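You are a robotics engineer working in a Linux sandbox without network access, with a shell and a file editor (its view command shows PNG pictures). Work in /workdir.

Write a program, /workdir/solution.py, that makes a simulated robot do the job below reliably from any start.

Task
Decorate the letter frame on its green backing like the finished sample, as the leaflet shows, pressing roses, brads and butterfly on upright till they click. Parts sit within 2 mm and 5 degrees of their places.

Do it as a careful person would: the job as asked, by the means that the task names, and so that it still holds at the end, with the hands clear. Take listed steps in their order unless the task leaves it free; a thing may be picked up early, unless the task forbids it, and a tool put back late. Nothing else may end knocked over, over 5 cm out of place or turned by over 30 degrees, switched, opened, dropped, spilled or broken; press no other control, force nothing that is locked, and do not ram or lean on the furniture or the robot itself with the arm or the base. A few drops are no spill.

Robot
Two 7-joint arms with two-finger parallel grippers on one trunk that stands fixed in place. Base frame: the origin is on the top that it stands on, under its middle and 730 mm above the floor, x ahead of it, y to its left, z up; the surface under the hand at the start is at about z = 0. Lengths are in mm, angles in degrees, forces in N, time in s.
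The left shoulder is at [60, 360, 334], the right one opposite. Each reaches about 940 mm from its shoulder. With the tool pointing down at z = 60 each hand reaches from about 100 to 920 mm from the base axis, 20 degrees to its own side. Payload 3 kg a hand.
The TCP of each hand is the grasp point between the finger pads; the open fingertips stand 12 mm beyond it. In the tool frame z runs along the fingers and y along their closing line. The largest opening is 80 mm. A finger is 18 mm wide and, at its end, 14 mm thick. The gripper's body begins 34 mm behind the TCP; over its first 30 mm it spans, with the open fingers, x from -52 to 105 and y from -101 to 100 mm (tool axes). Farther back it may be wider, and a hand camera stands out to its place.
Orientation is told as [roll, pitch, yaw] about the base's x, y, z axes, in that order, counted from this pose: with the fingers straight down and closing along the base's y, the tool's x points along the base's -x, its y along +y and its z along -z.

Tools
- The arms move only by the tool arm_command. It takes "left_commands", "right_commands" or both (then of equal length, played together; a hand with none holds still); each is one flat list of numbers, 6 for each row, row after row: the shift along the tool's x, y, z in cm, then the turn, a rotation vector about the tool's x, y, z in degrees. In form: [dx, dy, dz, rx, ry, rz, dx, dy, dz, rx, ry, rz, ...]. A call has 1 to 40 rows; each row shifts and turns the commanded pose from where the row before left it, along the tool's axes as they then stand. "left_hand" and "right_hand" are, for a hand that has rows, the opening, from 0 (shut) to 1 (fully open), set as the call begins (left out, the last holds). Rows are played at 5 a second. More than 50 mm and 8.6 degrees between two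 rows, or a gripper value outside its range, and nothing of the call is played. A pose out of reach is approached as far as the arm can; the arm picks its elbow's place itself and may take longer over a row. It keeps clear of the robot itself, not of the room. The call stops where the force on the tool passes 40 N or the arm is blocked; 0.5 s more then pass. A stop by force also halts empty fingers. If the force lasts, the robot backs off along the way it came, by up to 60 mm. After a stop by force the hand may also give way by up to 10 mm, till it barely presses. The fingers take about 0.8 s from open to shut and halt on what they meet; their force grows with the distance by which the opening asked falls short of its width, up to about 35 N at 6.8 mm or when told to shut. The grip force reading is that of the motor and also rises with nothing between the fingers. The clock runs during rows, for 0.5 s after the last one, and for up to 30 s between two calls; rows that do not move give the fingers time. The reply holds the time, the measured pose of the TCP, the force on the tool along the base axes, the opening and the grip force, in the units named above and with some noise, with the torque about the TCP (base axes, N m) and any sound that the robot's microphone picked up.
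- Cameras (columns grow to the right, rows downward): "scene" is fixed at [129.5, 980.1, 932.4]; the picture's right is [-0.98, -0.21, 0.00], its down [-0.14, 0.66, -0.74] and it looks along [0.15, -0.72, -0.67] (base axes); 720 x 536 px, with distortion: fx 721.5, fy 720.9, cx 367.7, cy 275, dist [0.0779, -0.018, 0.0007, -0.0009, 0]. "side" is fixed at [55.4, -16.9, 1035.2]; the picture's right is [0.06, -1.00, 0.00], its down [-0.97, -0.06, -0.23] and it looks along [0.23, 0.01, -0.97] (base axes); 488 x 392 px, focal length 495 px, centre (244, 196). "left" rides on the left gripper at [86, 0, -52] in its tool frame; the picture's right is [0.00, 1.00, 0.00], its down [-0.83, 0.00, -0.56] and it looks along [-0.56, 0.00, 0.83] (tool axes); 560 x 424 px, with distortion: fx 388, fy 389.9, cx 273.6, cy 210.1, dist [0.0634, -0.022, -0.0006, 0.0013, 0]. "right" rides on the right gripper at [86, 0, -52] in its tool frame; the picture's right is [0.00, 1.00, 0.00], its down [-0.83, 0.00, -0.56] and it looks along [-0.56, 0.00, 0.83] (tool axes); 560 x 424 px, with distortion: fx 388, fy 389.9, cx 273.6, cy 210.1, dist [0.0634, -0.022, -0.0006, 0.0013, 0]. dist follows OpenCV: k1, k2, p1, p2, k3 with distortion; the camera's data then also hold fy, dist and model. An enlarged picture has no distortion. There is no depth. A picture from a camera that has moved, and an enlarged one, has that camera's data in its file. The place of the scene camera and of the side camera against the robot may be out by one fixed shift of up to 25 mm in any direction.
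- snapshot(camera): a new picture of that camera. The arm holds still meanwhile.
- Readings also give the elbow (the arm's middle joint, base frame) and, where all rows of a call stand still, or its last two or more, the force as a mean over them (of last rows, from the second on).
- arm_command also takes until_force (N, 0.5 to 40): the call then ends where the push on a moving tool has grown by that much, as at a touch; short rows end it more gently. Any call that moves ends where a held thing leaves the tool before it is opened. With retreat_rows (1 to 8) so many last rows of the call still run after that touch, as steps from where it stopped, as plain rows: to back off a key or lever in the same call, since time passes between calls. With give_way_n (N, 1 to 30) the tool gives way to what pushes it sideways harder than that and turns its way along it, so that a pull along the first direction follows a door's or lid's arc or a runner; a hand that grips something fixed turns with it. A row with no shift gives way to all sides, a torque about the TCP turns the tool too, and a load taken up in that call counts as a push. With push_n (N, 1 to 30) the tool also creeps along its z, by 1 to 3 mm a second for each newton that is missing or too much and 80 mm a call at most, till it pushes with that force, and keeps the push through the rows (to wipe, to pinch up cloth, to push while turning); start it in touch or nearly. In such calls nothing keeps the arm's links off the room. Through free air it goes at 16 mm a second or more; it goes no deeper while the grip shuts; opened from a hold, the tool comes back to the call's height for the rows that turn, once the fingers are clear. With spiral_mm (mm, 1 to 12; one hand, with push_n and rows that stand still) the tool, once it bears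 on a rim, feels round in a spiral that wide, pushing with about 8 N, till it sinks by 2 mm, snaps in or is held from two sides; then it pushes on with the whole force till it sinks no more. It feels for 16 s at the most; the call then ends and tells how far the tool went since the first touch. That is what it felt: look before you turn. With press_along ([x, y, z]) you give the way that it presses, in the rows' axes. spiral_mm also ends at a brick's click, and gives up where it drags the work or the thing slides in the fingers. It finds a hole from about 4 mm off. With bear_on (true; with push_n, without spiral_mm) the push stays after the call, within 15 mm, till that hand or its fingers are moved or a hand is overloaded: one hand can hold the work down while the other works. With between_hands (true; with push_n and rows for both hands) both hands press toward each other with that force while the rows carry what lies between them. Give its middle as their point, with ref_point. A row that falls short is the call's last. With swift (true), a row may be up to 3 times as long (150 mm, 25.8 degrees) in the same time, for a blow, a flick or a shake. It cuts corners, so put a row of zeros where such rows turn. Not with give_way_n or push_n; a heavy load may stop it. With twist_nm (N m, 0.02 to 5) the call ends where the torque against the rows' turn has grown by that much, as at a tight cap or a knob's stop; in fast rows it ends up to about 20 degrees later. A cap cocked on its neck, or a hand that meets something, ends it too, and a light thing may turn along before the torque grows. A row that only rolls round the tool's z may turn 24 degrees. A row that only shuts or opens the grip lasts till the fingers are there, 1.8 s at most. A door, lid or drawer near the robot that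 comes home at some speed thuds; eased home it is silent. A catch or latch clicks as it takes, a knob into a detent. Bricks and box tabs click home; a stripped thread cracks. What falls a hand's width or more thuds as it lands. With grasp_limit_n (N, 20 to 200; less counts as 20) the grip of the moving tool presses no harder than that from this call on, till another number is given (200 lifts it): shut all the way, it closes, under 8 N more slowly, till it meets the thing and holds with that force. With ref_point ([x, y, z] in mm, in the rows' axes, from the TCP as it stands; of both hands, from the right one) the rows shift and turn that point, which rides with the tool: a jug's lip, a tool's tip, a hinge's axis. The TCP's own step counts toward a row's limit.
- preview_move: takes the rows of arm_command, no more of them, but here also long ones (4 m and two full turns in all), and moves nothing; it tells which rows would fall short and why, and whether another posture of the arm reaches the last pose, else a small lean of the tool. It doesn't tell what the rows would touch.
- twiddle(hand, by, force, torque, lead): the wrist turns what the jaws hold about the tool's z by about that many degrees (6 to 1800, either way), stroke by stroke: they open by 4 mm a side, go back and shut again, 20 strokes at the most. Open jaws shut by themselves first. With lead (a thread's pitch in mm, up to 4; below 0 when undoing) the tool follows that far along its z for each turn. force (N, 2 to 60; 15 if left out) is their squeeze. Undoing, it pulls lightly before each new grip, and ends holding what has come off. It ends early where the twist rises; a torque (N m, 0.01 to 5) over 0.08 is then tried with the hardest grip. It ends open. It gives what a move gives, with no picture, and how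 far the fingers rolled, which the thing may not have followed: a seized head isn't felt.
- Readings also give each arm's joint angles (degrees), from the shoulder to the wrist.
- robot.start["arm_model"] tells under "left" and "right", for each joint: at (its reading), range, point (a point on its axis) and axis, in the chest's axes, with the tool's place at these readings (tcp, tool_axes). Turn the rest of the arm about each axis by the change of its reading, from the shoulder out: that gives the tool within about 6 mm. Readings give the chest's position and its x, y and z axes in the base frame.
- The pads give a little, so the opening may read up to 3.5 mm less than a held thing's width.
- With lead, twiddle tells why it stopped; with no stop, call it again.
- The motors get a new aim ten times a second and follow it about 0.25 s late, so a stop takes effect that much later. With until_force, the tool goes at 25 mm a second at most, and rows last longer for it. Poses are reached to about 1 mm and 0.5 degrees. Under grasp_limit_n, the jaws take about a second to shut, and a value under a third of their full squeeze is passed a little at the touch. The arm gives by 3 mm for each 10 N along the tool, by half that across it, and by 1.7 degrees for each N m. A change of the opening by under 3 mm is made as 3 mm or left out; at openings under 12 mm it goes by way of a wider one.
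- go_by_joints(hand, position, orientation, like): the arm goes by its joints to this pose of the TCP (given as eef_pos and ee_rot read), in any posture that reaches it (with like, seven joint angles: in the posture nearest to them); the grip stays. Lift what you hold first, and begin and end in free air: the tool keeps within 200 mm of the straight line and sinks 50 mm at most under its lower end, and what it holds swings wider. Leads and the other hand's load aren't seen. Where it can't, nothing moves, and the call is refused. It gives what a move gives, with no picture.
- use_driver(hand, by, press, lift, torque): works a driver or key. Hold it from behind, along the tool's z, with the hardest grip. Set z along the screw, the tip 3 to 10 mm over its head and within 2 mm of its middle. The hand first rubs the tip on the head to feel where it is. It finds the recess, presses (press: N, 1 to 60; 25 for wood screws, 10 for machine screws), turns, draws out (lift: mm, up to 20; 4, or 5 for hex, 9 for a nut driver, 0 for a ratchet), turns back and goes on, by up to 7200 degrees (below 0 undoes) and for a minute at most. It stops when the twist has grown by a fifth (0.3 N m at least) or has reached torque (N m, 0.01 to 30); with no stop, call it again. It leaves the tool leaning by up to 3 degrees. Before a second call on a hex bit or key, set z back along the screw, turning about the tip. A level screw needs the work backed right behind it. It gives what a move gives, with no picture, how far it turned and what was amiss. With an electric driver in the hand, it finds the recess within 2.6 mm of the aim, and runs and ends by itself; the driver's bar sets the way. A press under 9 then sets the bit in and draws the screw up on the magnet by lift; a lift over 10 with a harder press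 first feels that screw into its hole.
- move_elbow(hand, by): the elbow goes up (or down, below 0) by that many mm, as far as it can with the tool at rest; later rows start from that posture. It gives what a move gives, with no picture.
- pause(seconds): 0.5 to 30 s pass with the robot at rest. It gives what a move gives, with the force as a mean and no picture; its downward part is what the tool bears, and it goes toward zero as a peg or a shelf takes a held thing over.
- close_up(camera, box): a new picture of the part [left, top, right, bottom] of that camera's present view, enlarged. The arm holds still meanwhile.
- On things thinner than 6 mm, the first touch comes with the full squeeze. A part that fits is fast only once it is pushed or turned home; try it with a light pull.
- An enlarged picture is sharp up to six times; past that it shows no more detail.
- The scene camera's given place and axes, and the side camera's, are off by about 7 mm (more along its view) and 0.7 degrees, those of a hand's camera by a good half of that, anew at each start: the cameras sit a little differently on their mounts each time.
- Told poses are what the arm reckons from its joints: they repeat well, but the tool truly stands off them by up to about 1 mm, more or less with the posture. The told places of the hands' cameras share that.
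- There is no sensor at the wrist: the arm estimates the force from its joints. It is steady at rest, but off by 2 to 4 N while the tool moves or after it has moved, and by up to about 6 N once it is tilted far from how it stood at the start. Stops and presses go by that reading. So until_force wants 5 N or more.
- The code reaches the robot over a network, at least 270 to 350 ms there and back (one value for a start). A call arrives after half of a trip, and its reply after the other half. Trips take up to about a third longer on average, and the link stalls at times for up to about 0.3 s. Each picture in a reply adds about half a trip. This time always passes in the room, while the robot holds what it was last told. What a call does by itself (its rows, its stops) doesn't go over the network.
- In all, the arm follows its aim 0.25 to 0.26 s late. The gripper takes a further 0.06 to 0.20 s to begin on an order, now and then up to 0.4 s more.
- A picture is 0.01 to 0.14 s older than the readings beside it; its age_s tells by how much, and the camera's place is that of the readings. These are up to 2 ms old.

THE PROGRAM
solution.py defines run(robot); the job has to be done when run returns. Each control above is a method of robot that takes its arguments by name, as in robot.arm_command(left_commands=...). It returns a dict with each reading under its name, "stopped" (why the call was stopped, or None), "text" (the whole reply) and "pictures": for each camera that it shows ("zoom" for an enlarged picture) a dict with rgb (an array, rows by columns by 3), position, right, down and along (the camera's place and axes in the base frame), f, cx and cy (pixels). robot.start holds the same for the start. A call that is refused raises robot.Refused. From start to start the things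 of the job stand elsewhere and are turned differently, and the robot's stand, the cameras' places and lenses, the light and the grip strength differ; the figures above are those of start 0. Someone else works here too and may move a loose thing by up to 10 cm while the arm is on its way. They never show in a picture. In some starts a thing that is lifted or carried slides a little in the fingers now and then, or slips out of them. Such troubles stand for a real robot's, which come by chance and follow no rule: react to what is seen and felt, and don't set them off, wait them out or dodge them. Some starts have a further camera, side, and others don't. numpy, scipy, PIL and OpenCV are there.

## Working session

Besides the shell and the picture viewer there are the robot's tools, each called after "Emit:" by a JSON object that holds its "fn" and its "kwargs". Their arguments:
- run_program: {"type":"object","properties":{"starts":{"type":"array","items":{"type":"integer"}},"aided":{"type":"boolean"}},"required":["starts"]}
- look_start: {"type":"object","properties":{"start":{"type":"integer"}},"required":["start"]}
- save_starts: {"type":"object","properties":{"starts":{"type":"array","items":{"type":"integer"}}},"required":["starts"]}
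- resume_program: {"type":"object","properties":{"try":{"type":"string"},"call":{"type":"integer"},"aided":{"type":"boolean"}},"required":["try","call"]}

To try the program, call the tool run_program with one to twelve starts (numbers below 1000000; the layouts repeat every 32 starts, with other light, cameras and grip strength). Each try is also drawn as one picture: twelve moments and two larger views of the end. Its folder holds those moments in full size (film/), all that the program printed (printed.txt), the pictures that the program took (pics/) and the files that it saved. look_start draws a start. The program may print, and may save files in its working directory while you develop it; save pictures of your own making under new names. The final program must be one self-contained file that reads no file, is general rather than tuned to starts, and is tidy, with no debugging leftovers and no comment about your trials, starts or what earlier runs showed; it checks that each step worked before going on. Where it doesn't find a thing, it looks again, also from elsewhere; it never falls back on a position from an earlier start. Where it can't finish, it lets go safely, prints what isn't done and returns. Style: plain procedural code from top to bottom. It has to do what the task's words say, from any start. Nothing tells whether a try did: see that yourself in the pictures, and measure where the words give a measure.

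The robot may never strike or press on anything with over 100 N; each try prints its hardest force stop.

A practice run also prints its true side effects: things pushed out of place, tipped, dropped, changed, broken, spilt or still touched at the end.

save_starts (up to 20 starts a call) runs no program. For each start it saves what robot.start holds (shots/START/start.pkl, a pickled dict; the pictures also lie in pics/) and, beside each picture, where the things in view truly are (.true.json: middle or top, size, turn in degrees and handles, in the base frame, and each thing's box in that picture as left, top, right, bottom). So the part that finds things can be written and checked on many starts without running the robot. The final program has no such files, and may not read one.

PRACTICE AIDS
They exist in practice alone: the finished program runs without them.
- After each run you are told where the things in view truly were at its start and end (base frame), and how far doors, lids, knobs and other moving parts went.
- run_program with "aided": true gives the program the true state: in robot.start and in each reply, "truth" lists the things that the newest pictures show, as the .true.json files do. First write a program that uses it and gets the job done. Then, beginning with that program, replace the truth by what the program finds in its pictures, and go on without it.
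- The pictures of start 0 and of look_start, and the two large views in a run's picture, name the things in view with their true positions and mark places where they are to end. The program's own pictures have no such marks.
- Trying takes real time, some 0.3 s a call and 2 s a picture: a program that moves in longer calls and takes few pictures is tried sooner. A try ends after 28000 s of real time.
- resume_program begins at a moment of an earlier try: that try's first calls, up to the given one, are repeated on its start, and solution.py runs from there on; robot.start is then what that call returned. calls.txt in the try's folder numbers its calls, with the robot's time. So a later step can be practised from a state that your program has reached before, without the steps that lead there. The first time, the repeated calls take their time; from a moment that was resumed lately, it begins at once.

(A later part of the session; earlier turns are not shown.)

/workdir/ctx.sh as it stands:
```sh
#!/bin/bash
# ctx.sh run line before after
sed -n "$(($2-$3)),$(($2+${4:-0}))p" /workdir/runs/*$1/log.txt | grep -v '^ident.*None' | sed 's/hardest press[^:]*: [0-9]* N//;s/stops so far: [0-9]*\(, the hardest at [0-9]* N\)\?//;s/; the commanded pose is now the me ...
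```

```bash
cd /workdir && n=$(grep -n "^CAL right" /tmp/mock15/log.txt | cut -d: -f1); sed -n "$n,$((n+22))p" /tmp/mock15/log.txt | cut -c1-170; sed -n 955,1012p /tmp/mock15/log.txt | cut -c1-150;  W=170 ./ctx.sh 033_start143 64 17 0
```

```text
CAL right [0. 0. 0. 0. 0. 0.] [0. 0. 0.] [-0.01  0.02] [ 350. -205.   14.]
  [55] t71.3 go_ r [402.12,-412.77,231.89] [-9.38,24.83,-6.84] F[0,0,0] o80.0/0 [-32,-13,28,145,-3,71,0]   
  [56] t73.6 go_ r [300.0,-592.22,338.8] [0.0,34.0,-90.0] F[0,0,0] o80.0/0 [-44,-21,-10,138,16,90,33]   
  [57] t74.7 arm r [300.0,-592.22,338.8] [0.0,34.0,-90.0] F[0,0,0] o80.0/0    
ident 24 11 [152.0,-452.0,0.0] teal rose [155.6,-456.8,0.3] yaw 75.1 tilt 2.9 m83 s0.82 o0.03
ident 25 11 [428.0,-355.0,6.0] letter [383.0,-358.7,6.5] yaw 78.1 tilt 0.3 m212 s0.79 o0.01
ident 26 11 [251.0,-364.0,6.0] teal rose [249.9,-367.8,6.4] yaw -15.1 tilt 2.3 m79 s0.79 o0.03
ident 27 11 [250.0,-521.0,6.0] pink rose [237.3,-524.1,5.8] yaw -150.0 tilt 1.9 m110 s0.81 o0.02
  [63] t79.5 go_ r [344.81,-414.8,332.72] [1.87,25.03,-5.69] F[0,0,0] o80.0/0 [-14,-30,3,145,1,89,-6]   
  [64] t81.8 go_ r [310.93,-279.22,338.8] [0.0,34.0,75.0] F[0,0,0] o80.0/0 [15,-38,17,152,-14,89,-45]   
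  [65] t82.9 arm r [310.93,-279.22,338.8] [0.0,34.0,75.0] F[0,0,0] o80.0/0    
LOOSE 14 [('frame', '[407.0,135.0,9.0]', 1, 646), ('steel brad', '[285.0,169.0,0.0]', 2, 45), ('steel brad', '[157.0,71.0,0.0]', 3, 49), ('butterfly', '[162.0,149.0,0.0]'
plan frame right [410.3,215.8,21.8] yaw 178 lean 0 w 42 cost 1.6 direct
  [67] t85.7 go_ r [395.05,217.97,151.73] [0.73,0.33,177.89] F[0,0,0] o80.0/0 [36,36,27,98,-21,51,-105]   
  [68] t86.8 arm r [395.05,217.97,151.73] [0.73,0.33,177.89] F[0,0,0] o80.0/0    
plan frame right [410.9,215.1,21.7] yaw 178 lean 0 w 42 cost -6.4 direct
  [70] t89.0 arm r [410.84,214.7,66.75] [-0.5,0.2,177.81] F[0,0,0] o51.0/0  {'right_hand': 0.64}  
measure [29, 30] frame [407.9,134.1,7.1] yaw -2.1 tilt 0.2 s0.84 moved [-0.02,-0.17,-0.3] [-0.4,0.0,0.1]
plan frame right [410.8,215.0,20.8] yaw 178 lean 0 w 42 cost -12.4 direct
  [72] t92.6 arm r [410.79,215.03,20.85] [-0.08,0.17,177.91] F[0,0,0] o51.0/0  {'until_force': 8.0, 'right_hand': 0.64}  
  [73] t94.9 arm r [410.79,215.03,20.85] [-0.08,0.17,177.91] F[0,0,0] o40.7/20  {'grasp_limit_n': 25, 'right_hand': 0.0}  
hold 31 frame shift [0.03,-0.07,0.48] turn [-0.0,-0.2,0.1] s0.89 at [0.0,80.9,14.1] axis [0.003,-0.001,-1.0]
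  [75] t97.9 arm r [395.65,215.44,144.96] [-0.08,0.17,177.91] F[0,0,0] o40.7/20    
  [763] t1200.1 arm r [350.71,-520.72,23.97] [-0.0,0.0,-60.06] F[0,0,0] o30.8/4  {'grasp_limit_n': 25, 'right_hand': 0.31}  
hold 216 pink rose shift [0.0,0.87,-0.01] turn [0.0,0.1,-0.0] s0.87 at [0.0,0.9,18.0] axis [-0.001,0.0,-1.0]
  [765] t1203.1 arm r [358.2,-533.72,145.0] [0.0,0.0,-60.06] F[0,0,0] o30.8/4    
DRIFT right [26.0,24.0,-37.0,157.0,75.0,15.0,-24.0] [96.0,23.0,-116.0,164.0,44.0,34.0,-0.0] [86.0,31.0,-106.0,162.0,52.0,40.0,-6.0] gaps [102.0,91.0]
  [766] t1205.4 go_ r [417.92,-345.59,97.6] [1.48,7.95,-13.24] F[0,0,0] o30.8/4 [68,4,-64,159,15,28,3]   
  [767] t1207.7 go_ r [404.5,-262.56,178.07] [0.01,-0.06,15.15] F[0,0,0] o30.8/4 [36,-18,-22,163,-12,34,9]   
  [768] t1208.8 arm r [404.5,-262.56,178.07] [0.01,-0.06,15.15] F[0,0,0] o30.8/4    
base [217] frame [350.61,-204.89,14.03] -90.28 moved [0.95,0.83,-0.03] s0.73
  [770] t1211.0 arm r [390.54,-265.93,93.03] [0.01,-0.06,14.68] F[0,0,0] o30.8/4    
DRIFT right [36.0,-18.0,-22.0,163.0,-12.0,34.0,9.0] [40.0,-1.0,-25.0,166.0,-3.0,14.0,3.0] [62.0,-1.0,-47.0,166.0,-3.0,15.0,3.0] gaps [126.0,110.0]
base [217, 218] frame [350.72,-204.94,14.07] -90.24 moved [0.11,-0.05,0.03] s0.73
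hold 219 pink rose shift [0.01,0.03,-0.06] turn [0.0,-0.1,-0.0] s0.85 at [0.0,0.9,17.9] axis [0.001,0.0,-1.0]
goal [390.7,-266.0,48.0]
  [773] t1215.5 arm r [390.73,-265.97,47.97] [0.03,0.03,14.71] F[0,0,0] o30.8/4  {'until_force': 8.0} stopped by touch STOP
  [774] t1217.2 arm r [390.73,-265.97,47.97] [0.03,0.03,14.71] F[0,0,np.float64(8.999997532599128)] o30.8/4    
  [775] t1218.9 arm r [390.73,-265.97,47.97] [0.03,0.03,14.71] F[0,0,np.float64(17.999995065198256)] o30.8/4   heard: snap  
  [776] t1220.4 arm r [390.73,-265.97,47.97] [0.03,0.03,14.71] F[0,0,0] o30.8/4    
  [777] t1221.9 arm r [390.73,-265.97,47.97] [0.03,0.03,14.71] F[0,0,0] o37.1/0  {'right_hand': 0.46}  
  [778] t1224.2 arm r [390.75,-265.99,99.27] [0.03,0.03,14.71] F[0,0,0] o37.1/0    
DRIFT right [42.0,12.0,-18.0,163.0,31.0,7.0,-21.0] [53.0,-2.0,-39.0,167.0,-6.0,15.0,5.0] [36.0,-2.0,-20.0,166.0,-3.0,16.0,3.0] gaps [116.0,130.0]
  [780] t1226.2 arm r [405.28,-262.2,144.99] [0.03,0.03,14.71] F[0,0,0] o37.1/0    
measure [220, 221] pink rose [390.6,-265.1,29.9] yaw -90.4 tilt 0.2 s0.85 moved [0.11,-0.04,-0.11] [-0.2,-0.1,-0.1]
inspect pink rose [390.6,-265.1,29.9] yaw -90.4 tilt 0.2 s0.85 [0.1,0.2,0.1] clicked
SEAT pink rose [60.0,40.0,16.0] t 1226.2 real 185 cpu 185 call 781 OK [0.0,0.0,0.0] yaw -0.1 tilt 0.0 [0.0,0.0,0.1] s0.85 
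  [782] t1229.0 go_ r [209.92,-668.69,208.8] [0.0,34.0,-19.0] F[0,0,0] o37.1/0 [-27,-8,-28,146,-23,73,-21]   
  [783] t1230.1 arm r [209.92,-668.69,208.8] [0.0,34.0,-19.0] F[0,0,0] o37.1/0    
  [785] t1232.9 go_ r [340.96,-360.0,608.2] [-0.0,0.0,0.0] F[0,0,0] o37.1/0 [0,-42,-0,115,-0,107,0]   
  [786] t1235.2 go_ l [408.09,248.29,557.39] [-1.87,3.53,4.94] F[0,0,0] o28.7/0 [7,-30,6,115,6,98,18]   
  [787] t1237.5 go_ l [230.41,-370.55,196.91] [0.0,45.0,42.0] F[0,0,0] o28.7/0 [51,41,25,90,41,42,81]   
  [788] t1238.6 arm l [230.41,-370.55,196.91] [0.0,45.0,42.0] F[0,0,0] o28.7/0    
  [790] t1241.4 go_ l [319.8,-270.86,176.06] [-1.09,39.9,23.28] F[0,0,0] o28.7/0 [39,40,25,92,28,59,66]   
  [791] t1243.7 go_ l [249.79,-220.45,196.91] [-0.0,45.0,-11.0] F[0,0,0] o28.7/0 [35,42,34,89,14,83,51]   
  [792] t1244.8 arm l [249.79,-220.45,196.91] [-0.0,45.0,-11.0] F[0,0,0] o28.7/0    
  [794] t1247.6 go_ l [434.41,18.61,402.45] [3.73,20.67,-10.43] F[0,0,0] o28.7/0 [-0,5,42,101,4,95,30]   
  [795] t1249.9 go_ l [369.54,297.91,571.92] [8.85,6.4,-1.58] F[0,0,0] o28.7/0 [1,-35,10,114,-3,107,6]   
  [796] t1252.2 go_ l [340.96,360.0,608.2] [-0.0,0.0,-0.0] F[0,0,0] o28.7/0 [0,-42,0,115,0,107,0]   
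  [797] t1254.5 go_ r [198.25,46.43,208.8] [0.0,34.0,48.0] F[0,0,0] o37.1/0 [55,9,12,125,9,79,15]   
  [798] t1255.6 arm r [198.25,46.43,208.8] [0.0,34.0,48.0] F[0,0,0] o37.1/0    
  [800] t1258.4 go_ r [251.23,247.9,196.91] [-0.0,45.0,2.0] F[0,0,0] o37.1/0 [48,39,18,87,28,80,51]   
  [801] t1259.5 arm r [251.23,247.9,196.91] [-0.0,45.0,2.0] F[0,0,0] o37.1/0    
  [803] t1262.3 go_ r [562.0,-315.59,419.4] [1.41,19.95,-16.27] F[0,0,0] o37.1/0 [-2,2,4,101,7,96,18]   
  [804] t1264.6 go_ r [454.58,-679.16,208.8] [-0.0,34.0,-35.0] F[0,0,0] o37.1/0 [-16,24,-25,105,6,87,-9]   
  [805] t1265.7 arm r [454.58,-679.16,208.8] [-0.0,34.0,-35.0] F[0,0,0] o37.1/0    
  [807] t1268.5 go_ r [461.3,-433.72,208.8] [0.0,34.0,-12.0] F[0,0,0] o37.1/0 [-33,7,23,128,-2,80,3]   
  [808] t1269.6 arm r [461.3,-433.72,208.8] [0.0,34.0,-12.0] F[0,0,0] o37.1/0    
  [810] t1272.4 go_ r [461.58,-197.61,208.8] [0.0,34.0,10.0] F[0,0,0] o37.1/0 [6,10,14,123,3,81,9]   
  [811] t1273.5 arm r [461.58,-197.61,208.8] [0.0,34.0,10.0] F[0,0,0] o37.1/0    
ident 230 1 [446.0,-174.0,22.0] None
ident 231 1 [451.0,-124.0,22.0] None
ident 232 1 [452.0,-287.0,22.0] None
  [816] t1277.8 go_ r [450.37,44.39,208.8] [-0.0,34.0,44.0] F[0,0,0] o37.1/0 [26,34,24,90,-9,93,9]   
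  [817] t1278.9 arm r [450.37,44.39,208.8] [-0.0,34.0,44.0] F[0,0,0] o37.1/0    
ident 234 1 [429.0,-182.0,22.0] None
  [820] t1282.2 go_ r [401.26,-333.85,521.3] [0.2,15.32,3.28] F[0,0,0] o37.1/0 [1,-27,2,116,1,107,0]   
  [821] t1284.5 go_ r [340.96,-360.0,608.2] [-0.0,0.0,0.0] F[0,0,0] o37.1/0 [0,-42,-0,115,-0,107,0]   
  [822] t1286.8 go_ l [433.75,205.14,208.8] [0.0,34.0,-71.0] F[0,0,0] o28.7/0 [20,1,12,135,-22,72,-27]   
  [823] t1287.9 arm l [433.75,205.14,208.8] [0.0,34.0,-71.0] F[0,0,0] o28.7/0    
SEAT cream rose [-60.0,-26.0,16.0] t 1287.9 real 191 cpu 190 call 824 MISSING 
 [56] t90.3 arm r [334.4,-159,145.9] [0,29.9,110] F[0.1,-0.3,2] o79.9/0.1 
CAL right [-1.91 0.47 -2.08 0.27 -0.32 0.3 ] [ 0.63 -0.77 -0.14] [-0.06 0.01] [ 350.75 -204.56 14. ]
 [58] t95.0 go_ r [388,-354.9,282.7] [-5.7,42.4,88.1] F[0.5,-2.8,2.1] o79.9/0.1 [-0,-32,21,160,-35,64,-54] 
 [59] t97.0 go_ r [310.2,-508.2,338.9] [-0.1,33.8,75] F[1,-0.6,2.4] o79.9/0.0 [9,-52,-16,162,-46,83,-64] 
 [60] t98.0 arm r [310.3,-508.1,338.9] [-0.1,34,75] F[1.1,-0.7,2.5] o79.9/0.1 
ident 27 11 [158,-451,0] teal rose [158,-455.2,-0] yaw 75.1 tilt 0.6 m86 s0.84 o0.02
ident 28 11 [253,-362,6] teal rose [251.9,-366.1,6.2] yaw -15.2 tilt 2.2 m95 s0.88 o0.03
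ident 29 11 [279,-460,6] collar [291.6,-452.2,6.3] yaw 33.0 tilt 2.2 m170 s0.94 o0.03
ident 30 11 [234,-528,6] pink rose [238.7,-522,6.4] yaw -149.9 tilt 0.7 m118 s0.84 o0.01
ident 31 11 [342,-579,0] cream rose [343,-569.9,4.5] yaw 71.8 tilt 38.4 m91 s0.74 o0.02
ident 36 11 [413,-450,6] long swirl [389.8,-448.7,5.9] yaw -114.7 tilt 1.5 m105 s0.88 o0.20
--
```

```bash
cd /workdir && wc -l src/*.py solution.py && ls runs | tail -5 && ls /tmp/mock15 | head -30
```

```text
    13 src/00_head.py
   196 src/10_arm.py
   240 src/20_motion.py
    92 src/30_pictures.py
   125 src/35_edges.py
    59 src/40_tables.py
    93 src/42_shapes.py
    53 src/44_kinds.py
    75 src/45_fitting.py
   177 src/50_spotting.py
   246 src/55_search.py
   319 src/60_planning.py
   249 src/70_handling.py
   127 src/80_seating.py
   145 src/90_run.py
  2325 solution.py
  4534 total
033_start168
033_start169
033_start170
033_start172
034_start143
log.txt
states.pkl
tiles
views.pkl
```

```bash
cd /workdir && cat src/55_search.py
```

```text
# ---------------------------------------------------------------- looking round

SMALL_KINDS = [kind for kind in KINDS if kind != "frame"]
OVERVIEW = [(34, 0, 430), (20, 14, 400), (45, -11, 400)]
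NEARER = [(34, 0, 300), (45, -11, 300), (15, 19, 300)]
PIXELS = np.stack(np.meshgrid(np.arange(560), np.arange(420)), -1)


def backing_axes(job, points):
    return (points - job.backing.p) @ job.backing.R


def level_at(job, points, margin=0.0):
    """The height of the table, the mat, the backing in its jig or the frame under each point."""
    q, m = backing_axes(job, points), 2 * margin
    level = np.where(within(q, 196 + m, 236 + m), 14.0, 6.0 * within(q, 720 + m, 320 + m, 0, -20))
    if job.seats[0].part:
        level[within(q, 164 + m, 204 + m) & ~within(q, 76 - m, 112 - m, 0, 4)] = 22.0
    return level


def grounded(job, point):
    return np.r_[point[:2], level_at(job, point[None])]


def seated_parts(job):
    return [seat.part for seat in job.seats if seat.part]


def find_backing(job):
    """Finds the backing roughly, from above."""
    views = []
    for hand, y, yaw in (("left", -30, 0), ("right", -150, 30), ("left", 150, -30)):
        try:
            stand_to_see(job, [hand], np.array([320.0, y, 0]), OVERVIEW, [yaw, yaw - 30, yaw + 30])
            views.append(photograph(job, hand))
            job.backing.p, job.backing.R = spot_backing(views)
            return
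        except Setback as trouble:
            print(f"Looking for the backing again: {trouble}")
    raise Setback("the backing was not found")


def calibrate_hand(job, hand):
    """Looks at the backing from five sides to learn the camera's mounting and colour cast, and the arm's offset."""
    views = []
    for yaws, stance in (([-90, -75, -105], (30, 0, 300)), ([-60, -75, -90, -45], (0, 40, 200)), ([0, 15, -15], (0, 34, 200)),
                         ([60, 75, 90, 45], (0, 40, 200)), ([90, 75, 60], (30, 0, 220))):
        try:
            stand_to_see(job, [hand], job.backing.p, [stance], np.add(yaws, 35 * MIRROR[hand]))
            views.append(photograph(job, hand))
        except Setback as trouble:
            print(f"One view of the backing is left out: {trouble}")
    fits = [calibrate(views, job.backing.p, job.backing.R @ turn(2, flip)) for flip in (0, 180) if len(views) > 2]
    fix, (p, R), agreement = max(fits, key=lambda fit: fit[2], default=(None, (None, None), 0))
    if agreement < 0.5:
        raise Setback(f"the {hand} camera could not be calibrated")
    orange = shape_of([], at_heights(rectangle(76, 112, 0, 4), 0))
    for view in views:
        correct(view, fix)
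    job.cast[hand] += np.median([tint_under(view, outline_of(view, orange, p, R)) for view in views], 0) - ORANGE_TINT
    job.fix[hand], job.backing.R = fix, R
    if not job.calibrated:
        job.backing.p = np.r_[p[:2], 14.0]
    job.bias[hand] += job.backing.p - p
    job.aim[hand] = (job.aim[hand][0] + job.backing.p - p, job.aim[hand][1])
    job.calibrated.append(hand)


def open_table(job, view):
    """A mask of where a picture shows the table, short of the display and the robot's feet."""
    places = on_level(view, PIXELS, 8)
    free = (view.hidden == 0) & (room_distance(job, places) > 2) & (places[..., 0] > -40) & in_picture(view, PIXELS, 10)
    for z in (8, 70):
        for hand in HANDS:
            free &= column_distance(hand, on_level(view, PIXELS, z)) > -8 - z / 3
    return free


def busy_spots(view):
    """For each pixel, how much the picture round it changes in every direction, as it does at a small part."""
    tones = cv2.GaussianBlur(np.log(cv2.medianBlur(view.rgb, 5).astype(np.float32) + 20), (0, 0), 1.4)
    gx, gy = (cv2.Sobel(tones, -1, dx, 1 - dx, scale=1 / 8) for dx in (1, 0))
    size = (gx * gx + gy * gy).sum(2) + 0.025 ** 2
    xx, xy, yy = (cv2.GaussianBlur((a * b).sum(2) / size, (0, 0), 5) for a, b in ((gx, gx), (gx, gy), (gy, gy)))
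    return (xx + yy) / 2 - np.hypot((xx - yy) / 2, xy)


def middle_of(part):
    return part.p + part.R @ SHAPES[part.kind].middle


def covers(part, point):
    q = (point - part.p) @ part.R
    if part.kind == "frame":
        return within(q, 170, 210) and not within(q, 66, 102, 0, 4)
    return norm((point - middle_of(part))[:2]) < 0.6 * SHAPES[part.kind].radius + 3


def footprint(part, centre):
    """A plan of a part in cells of a millimetre, round a point."""
    shape = SHAPES[part.kind]
    return paint(np.zeros((300, 300), np.uint8), shape, (shape.cloud @ part.R.T + part.p - centre)[:, :2] + 150)


def exclude_each_other(a, b):
    """Whether two guesses claim the same spot. Two clear ones of different kinds may lie side by side."""
    if a.kind == b.kind == "frame":
        return True
    if not covers(a, middle_of(b)) and not covers(b, middle_of(a)):
        return False
    first, second = footprint(a, a.p), footprint(b, a.p)
    return a.kind == b.kind or min(a.share, b.share) < 0.55 or (first & second).sum() > 0.2 * min(first.sum(), second.sum())


def note_part(job, part):
    """Adds a part to the loose ones, unless a likelier one is known in the same place."""
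    if any(norm(middle_of(other) - middle_of(part)) < 7 for other in seated_parts(job)[1:]):
        return
    rivals = [other for other in job.loose if exclude_each_other(part, other)]
    if all(other.merit < part.merit for other in rivals):
        for rival in rivals:
            forget(job, rival)
        job.loose.append(part)


def on_work(job, points):
    return within(backing_axes(job, points), 212, 252)


def in_the_open(job, point):
    """Whether a part can lie here, short of the display and the robot's feet."""
    return room_distance(job, point) > 6 and min(column_distance(hand, point) for hand in HANDS) > (-12 if point[0] > 100 else 15)


def loose_of(job, kind):
    return [part for part in job.loose if part.kind == kind]


def shortage(job, kind):
    """How many more parts of a kind are needed than are known."""
    return sum(seat.kind == kind and not seat.part for seat in job.seats) - len(loose_of(job, kind))


def survey(job, hand, wanted):
    """Finds the loose parts in a hand camera's present view, enlarging every spot that is not yet explained.

    If one kind is wanted, the work is searched too, and the search ends with the first part of that kind.
    """
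    view = photograph(job, hand)
    known = len(loose_of(job, wanted))
    frame = None if job.seats[0].part else spot_frame(view)
    if frame and within(backing_axes(job, frame.p), 1000, 560):
        note_part(job, frame)
    places = on_level(view, PIXELS, 12)
    spots = busy_spots(view) * open_table(job, view)
    spots *= spots > 0.24
    if wanted:
        spots *= (without(view, seated_parts(job)[1:], 3).hidden == 0) / (1 + norm(places - job.lost_at, axis=2) / 150)
    else:
        spots *= ~on_work(job, places)
    for _ in range(30):
        spots[without(view, job.loose, 9).hidden > 0] = 0
        if spots.max() == 0 or len(loose_of(job, wanted)) > known:
            return
        peak = np.array(np.unravel_index(spots.argmax(), spots.shape)[::-1])
        point = grounded(job, on_level(view, peak, 12))
        point = grounded(job, on_level(view, peak, point[2] + 6))
        kinds = [wanted] if wanted in SMALL_KINDS and on_work(job, point) else SMALL_KINDS
        part = identify(without(photograph(job, hand, point, 130), job.loose), kinds, point, 12)
        if part and in_the_open(job, middle_of(part)) and (part.share > 0.52 or not on_work(job, point)):
            note_part(job, part)
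        cv2.circle(spots, peak.tolist(), 3 if part and not covers(part, point) else 12, 0, -1)


def look_over(job, hands, point, stances, yaws, wanted=None):
    try:
        survey(job, stand_to_see(job, hands, point, stances, yaws)[0], wanted)
    except Setback as trouble:
        print(f"One look over the table is left out: {trouble}")


def sweep(job, hand):
    """Looks over a hand's half of the table."""
    for side in (345, 115):
        point = np.array([300.0, job.backing.p[1] - MIRROR[hand] * side, 0])
        look_over(job, [hand], point, OVERVIEW, MIRROR[hand] * np.array([90, 75, 105, -90]))


def loose_part(job, kind):
    """The loose part of a kind to take next.

    While too few are known it looks where one was just lost, then at the parts that may have been mistaken, and then all over.
    """
    def look(point, stances):
        look_over(job, job.calibrated, point, stances, job.random.integers(0, 360, 8), kind)

    if job.lost_at is not None:
        for stances in (OVERVIEW, NEARER):
            if shortage(job, kind) > 0:
                look(job.lost_at, stances)
    doubtful = sorted((part for part in job.loose if shortage(job, part.kind) < 0), key=merit_of)
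    for part in doubtful[:6]:
        if shortage(job, kind) > 0:
            lose(job, part, part.p)
            look(job.lost_at, NEARER)
    places = [np.array([x, job.backing.p[1] + y, 0]) for x in (170, 420) for y in (-450, -220, 0, 220, 450)]
    for place in sorted(places, key=lambda place: place[0] if job.lost_at is None else norm(place - job.lost_at)):
        if shortage(job, kind) > 0:
            job.lost_at = place
            look(place, NEARER)
    job.lost_at = None
    return max(loose_of(job, kind), key=lambda part: (on_work(job, part.p), part.merit), default=None)


def carry_work(job, base, p, R):
    """Gives the backing or the frame a new pose, and takes the rest of the work along."""
    origin, turned = base.p, turn(2, heading(R[:, 0]) - heading(base.R[:, 0]))
    for part in [job.backing] + seated_parts(job):
        part.p, part.R = p + turned @ (part.p - origin), turned @ part.R


def fit_board(job, board, views, reach):
    """The pose of the backing or the frame in these pictures, past whatever sits on it; and the share of its edges seen."""
    views = [without(view, [part for part in seated_parts(job) if part is not board]) for view in views]
    p, R = np.r_[board.p[:2], 14.0], turn(2, heading(board.R[:, 0]))
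    return refine(views, SHAPES[board.kind], p, R, [0.3, 0.3, 10, 50, 50, 0.3], (reach, reach, 1.5, 1, 1, 0.6, 0.4, 0.4))


def locate_work(job, views, reach):
    """Measures the work anew, as the arm now stands; tells whether it shows where it should."""
    base = job.seats[0].part or job.backing
    p, R, share = fit_board(job, base, views, reach)
    if share > 0.35:
        carry_work(job, base, p, R)
    return share > 0.35


def find_work(job):
    """Finds the work anew from above, in case it has been shifted."""
    hand = stand_to_see(job, job.calibrated, job.backing.p, OVERVIEW)[0]
    view = photograph(job, hand)
    frame = spot_frame(without(view, job.loose)) if job.seats[0].part else None
    if frame:
        carry_work(job, job.seats[0].part, np.r_[frame.p[:2], 14.0], turn(2, heading(frame.R[:, 0])))
    locate_work(job, [view], 4)
```

```bash
cd /workdir && cat src/90_run.py src/80_seating.py
```

```text
# ---------------------------------------------------------------- the job

def new_job(robot):
    """All that the program knows and learns."""
    pictures = robot.start["pictures"]
    job = SimpleNamespace(
        robot=robot, now=robot.start, random=np.random.default_rng(0), hand="left", held=None, trying=None,
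        fixed_cameras=[pictures[name]["position"] for name in ("scene", "side") if name in pictures],
        backing=SimpleNamespace(kind="backing", p=np.array([350.0, 110, 14]), R=turn(2, -90)),
        seats=[SimpleNamespace(kind=kind, base=base, place=np.array(place, float), rise=rise, part=None, detours=0, drags=0, flaw=None)
               for kind, base, place, rise in DESIGN],
        loose=[], failures=[], calibrated=[], lost_at=None, clicked=False, work_in_doubt=False,
        lens={hand: {key: pictures[hand][key] for key in ("f", "cx", "cy")} for hand in HANDS},
        load={hand: NO_LOAD for hand in HANDS}, fix={hand: np.zeros(6) for hand in HANDS},
        cast={hand: np.zeros(2) for hand in HANDS}, bias={hand: np.zeros(3) for hand in HANDS})
    job.aim = {hand: pose(job, hand) for hand in HANDS}
    return job


def attempt(step, *arguments, tries=2):
    """Runs a step until it comes off, a few times at most; tells whether it did."""
    for _ in range(tries):
        try:
            step(*arguments)
            return True
        except Setback as trouble:
            print(f"Setback: {trouble}")
    return False


def free_hand(job):
    """Gets the working hand clear, and lays down what it still holds."""
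    if not job.held and opening_now(job, job.hand) < 70:
        play(job, job.hand, [STILL] * 3, opening_now(job, job.hand) + 8)
    rise(job, job.hand)
    if job.held:
        lay_down(job)


def set_down_here(job):
    """Lowers the held part straight down till it touches, and lets go."""
    p, R = pose(job, job.hand)
    descend(job, job.hand, [(p - min(p[2] - 12, 190) * UP, R, 25)], 2.5)
    release(job)
    rise(job, job.hand)


def recover(job):
    """After a setback: remembers the grip that failed, frees the hand, and finds the work again if need be."""
    if job.trying:
        job.failures.append(job.trying)
        job.trying = None
    if not attempt(free_hand, job, tries=3) and job.held:
        attempt(set_down_here, job, tries=1)
    if job.work_in_doubt:
        job.work_in_doubt = not attempt(find_work, job)


def advance(job, seat, part):
    """Takes a loose part to its seat, or to a free spot where it will lie better; tells whether it now sits."""
    clicks = KINDS[seat.kind].press
    if seat.drags < 3 and hemmed_in(job, part, seat):
        seat.drags += 1
        drag_clear(job, part)
    plan = approach(job, part, seat)
    if not in_place(job, seat, part) and not (job.clicked and misplacement(job, seat, part)[0] < 4):
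        grasp(job, part, plan)
        if (clicks or part.kind == "collar") and in_place(job, seat, part, 15):
            turn_on_peg(job, seat)
        else:
            lift_off(job)
            if plan.turns is None:
                seat.detours += 1
                lay_down(job)
                return False
            mount(job, seat, plan.turns)
    for _ in range(2):
        if clicks and not job.clicked and part.share > 0.3 and in_place(job, seat, part):
            press_from_above(job, seat, part)
    if not (clicks and job.clicked or part.share > 0.3 and in_place(job, seat, part)):
        raise Setback(f"the {part.kind} does not sit on its pegs")
    if clicks and not job.clicked:
        seat.flaw = "gave no click"
    elif misplacement(job, seat, part)[2] > 5:
        seat.flaw = "seems to sit turned"
    return True


def fill(job, seat):
    """Gets a part onto one seat, looking for it and trying anew as needed."""
    job.clicked = False
    for _ in range(12):
        part = loose_part(job, seat.kind)
        if not part:
            return
        try:
            if advance(job, seat, part):
                forget(job, part)
                part.p, part.R = seat_pose(job, seat)[0], levelled(part.R)
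                seat.part, job.trying = part, None
                rise(job, job.hand)
                return
        except Setback as trouble:
            print(f"Setback: {trouble}")
            recover(job)


def can_take_part(job, seat):
    """Whether all that lies under a seat is there."""
    collars = [other for other in job.seats if other.kind == "collar" and norm(other.place + 8 * UP - seat.place) < 1]
    return seat is job.seats[0] or all(other.part for other in job.seats[:1] + collars)


def check_unfastened(job):
    """Looks whether the swirls and the letter, which only rest on their pegs, are still in place."""
    hand = stand_to_see(job, job.calibrated, job.backing.p, NEARER)[0]
    locate_work(job, [photograph(job, hand)], 3)
    for seat in job.seats[1:4]:
        if seat.part:
            seen = guess_near(look_at(job, hand, seat.part), seat.kind, *seat_pose(job, seat))
            aside, _, turned = misplacement(job, seat, seen)
            if seen.share < 0.3 or aside > 3.5 or turned > 8:
                lose(job, seat.part, seen.p)
                seat.part = None


def run(robot):
    job = new_job(robot)
    if attempt(find_backing, job):
        for hand in HANDS:
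            if attempt(calibrate_hand, job, hand):
                sweep(job, hand)
    if job.calibrated:
        for seat in job.seats:
            if can_take_part(job, seat):
                fill(job, seat)
        if job.seats[0].part and attempt(check_unfastened, job):
            for seat in job.seats[1:4]:
                if not seat.part:
                    fill(job, seat)
    for hand in HANDS:
        attempt(park, job, hand)
    flaws = [f"the {seat.kind} at {seat.place[:2].tolist()} {seat.flaw if seat.part else 'is missing'}"
             for seat in job.seats if seat.flaw or not seat.part]
    print("Not done: " + "; ".join(flaws) if flaws else "All parts are in place.")
# ---------------------------------------------------------------- setting parts on their pegs

FEELING = np.r_[[(0, 0)], circle(1.4, count=6)[[0, 3, 1, 4, 2, 5]], circle(2.6, count=6) @ turn(2, 30)[:2, :2]]


def look_past_load(job):
    follow_hand(job)
    return without(photograph(job, job.hand), [job.held], 3.0)


def turn_from_seat(job, seat, part):
    return wrap(heading(seat_pose(job, seat)[1].T @ part.R[:, 0]), KINDS[part.kind].period)


def misplacement(job, seat, part):
    """How far a part is from its seat: sideways, in height at its worst point, and in turn."""
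    p, cloud = seat_pose(job, seat)[0], SHAPES[part.kind].cloud
    heights = (cloud @ part.R.T + part.p - p)[:, 2] - cloud[:, 2]
    return norm((middle_of(part) - p)[:2]), abs(heights).max(), abs(turn_from_seat(job, seat, part))


def in_place(job, seat, part, turn_allowed=3.8):
    aside, height, turned = misplacement(job, seat, part)
    return aside < 2.2 and height < 3.5 and turned < turn_allowed


def lower_onto_pegs(job, seat, p, R):
    """Lowers the held part onto its pegs; while it stands on top of them, lifts it and tries a little to the side."""
    hand, play_room = job.hand, 3.2 if KINDS[seat.kind].press else 2.6
    depth = -0.3 if seat.kind == "letter" else 0.8
    for offset in FEELING:
        goal = p + np.r_[offset, 0]
        legs = [(goal + (seat.rise + 3.5) * UP, R, 25), (goal - depth * UP, R, 10)]
        if offset.any():
            slide(job, hand, [(job.aim[hand][0] + 3 * UP, R, 15), legs.pop(0)])
        if not descend(job, hand, legs, play_room + depth) or pose(job, hand)[0][2] - p[2] < play_room:
            return
    raise Setback(f"the {seat.kind} does not find its pegs")


def thread_onto_peg(job, seat, p, R):
    """Lowers a soft part onto its peg. It is held too lightly to feel a miss, so a look part way down has to tell."""
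    hand, part, share = job.hand, job.held, job.held.share
    descend(job, hand, [(p + (seat.rise + 3.5) * UP, R, 25), (p + (seat.rise - 3.3) * UP, R, 8)], 1.5, rest=1)
    shift, tipped = sense_hold(job, SOFT_HOLD, share)
    if pose(job, hand)[0][2] - p[2] > seat.rise - 1.3 or shift > 1.9 or tipped > 9 or part.share < max(share - 0.25, 0.3):
        raise Setback(f"the {seat.kind} has missed its peg")
    descend(job, hand, [(p - 0.8 * UP, R, 10)], 4)


def press_home(job, hand, deepest, hardest):
    """Presses straight down, a little harder each time, till there is a click or the tool sinks too deep; then eases off.

    The arm bends aside under load, so its aim follows the sideways force that builds up.
    """
    (start, R), first = job.aim[hand], job.now[hand + "_wrist_force"]
    while not job.clicked and pose(job, hand)[0][2] > deepest:
        p, force = job.aim[hand][0], job.now[hand + "_wrist_force"]
        step = np.r_[0.12 * np.subtract(force, first)[:2], -np.clip(0.3 * (hardest - force[2]), 1, 3)]
        if force[2] > hardest - 1 or norm(force) > 36 or norm(p + step - pose(job, hand)[0]) > 19 or slide(job, hand, [(p + step, R, 8)], 2):
            break
    slide(job, hand, [(np.r_[start[:2], max(pose(job, hand)[0][2] - 1.3, job.aim[hand][0][2])], R, 20)], 1)


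def inspect(job, seat, part):
    """Measures a part that was just let go, from close by and from above, first of all as sitting on its seat."""
    views = [look_at(job, job.hand, part)]
    rise(job, job.hand)
    views.append(look_at(job, job.hand, part))
    p, R, _ = refine(views, SHAPES[part.kind], seat_pose(job, seat)[0], levelled(part.R), [0.3, 0.3, 0.5, 0.3, 0.3, 0.02], FINE_STEPS)
    seated = np.mean([appraise(view, part.kind, p, R).share for view in views])
    part.share = measure(views, part)
    if seated > part.share - 0.05:
        part.p, part.R, part.share = p, R, seated


def mount(job, seat, turns):
    """Carries the held part to its seat, sets it on its pegs and looks how it sits."""
    hand, part = job.hand, job.held

    def goal():
        p, R = seat_pose(job, seat)
        return tool_for(part.hold, p, R @ turns)

    p, R = goal()
    posture = reach_cost(job, hand, p, R, part.width, joints_now(job, hand))[1]
    if posture is None:
        raise Setback(f"the seat of the {part.kind} is out of reach with this grip")
    go_to(job, hand, station(p, R), R, posture)
    views = [look_past_load(job)]
    locate_work(job, views, 3)
    p, R = goal()
    move(job, hand, p + HOVER * UP, R)
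    views.append(look_past_load(job))
    if not locate_work(job, views, 1.5) and part.kind != "frame":
        job.work_in_doubt = True
        raise Setback("the frame does not show where it should be")
    share = part.share
    if sense_hold(job, firm_hold(part), share)[1] > 7 or part.share < max(share - 0.25, 0.3):
        raise Setback(f"the {part.kind} has slid in the fingers")
    p, R = goal()
    (thread_onto_peg if KINDS[part.kind].soft else lower_onto_pegs)(job, seat, p, R)
    if KINDS[part.kind].press == "held":
        press_home(job, hand, min(p[2] - 0.6, pose(job, hand)[0][2] - 1.5), 30)
    release(job)
    inspect(job, seat, part)


def turn_on_peg(job, seat):
    """Turns the held part, which sits on its peg, the right way round, and looks how it then sits."""
    part, (p, R) = job.held, pose(job, job.hand)
    spin = turn(2, -turn_from_seat(job, seat, part))
    slide(job, job.hand, [(part.p + spin @ (p - part.p), spin @ R, 10)], 2)
    release(job)
    inspect(job, seat, part)


def press_from_above(job, seat, part):
    """Presses a part that sits on its peg with the shut fingertips, and looks how it then sits."""
    hand, R = job.hand, tool_axes(heading(-pose(job, job.hand)[1][:, 0]))
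    p = np.r_[middle_of(part)[:2], seat_pose(job, seat)[0][2] + SHAPES[part.kind].cloud[:, 2].max() + FINGERTIP]
    move(job, hand, p + 25 * UP, R, opening=0)
    descend(job, hand, [(p + 6 * UP, R, 25), (p - 3 * UP, R, 8)], 7)
    press_home(job, hand, p[2] - 9, 36)
    draw_back(job, hand)
    play(job, hand, [STILL] * 3, 50)
    inspect(job, seat, part)
```

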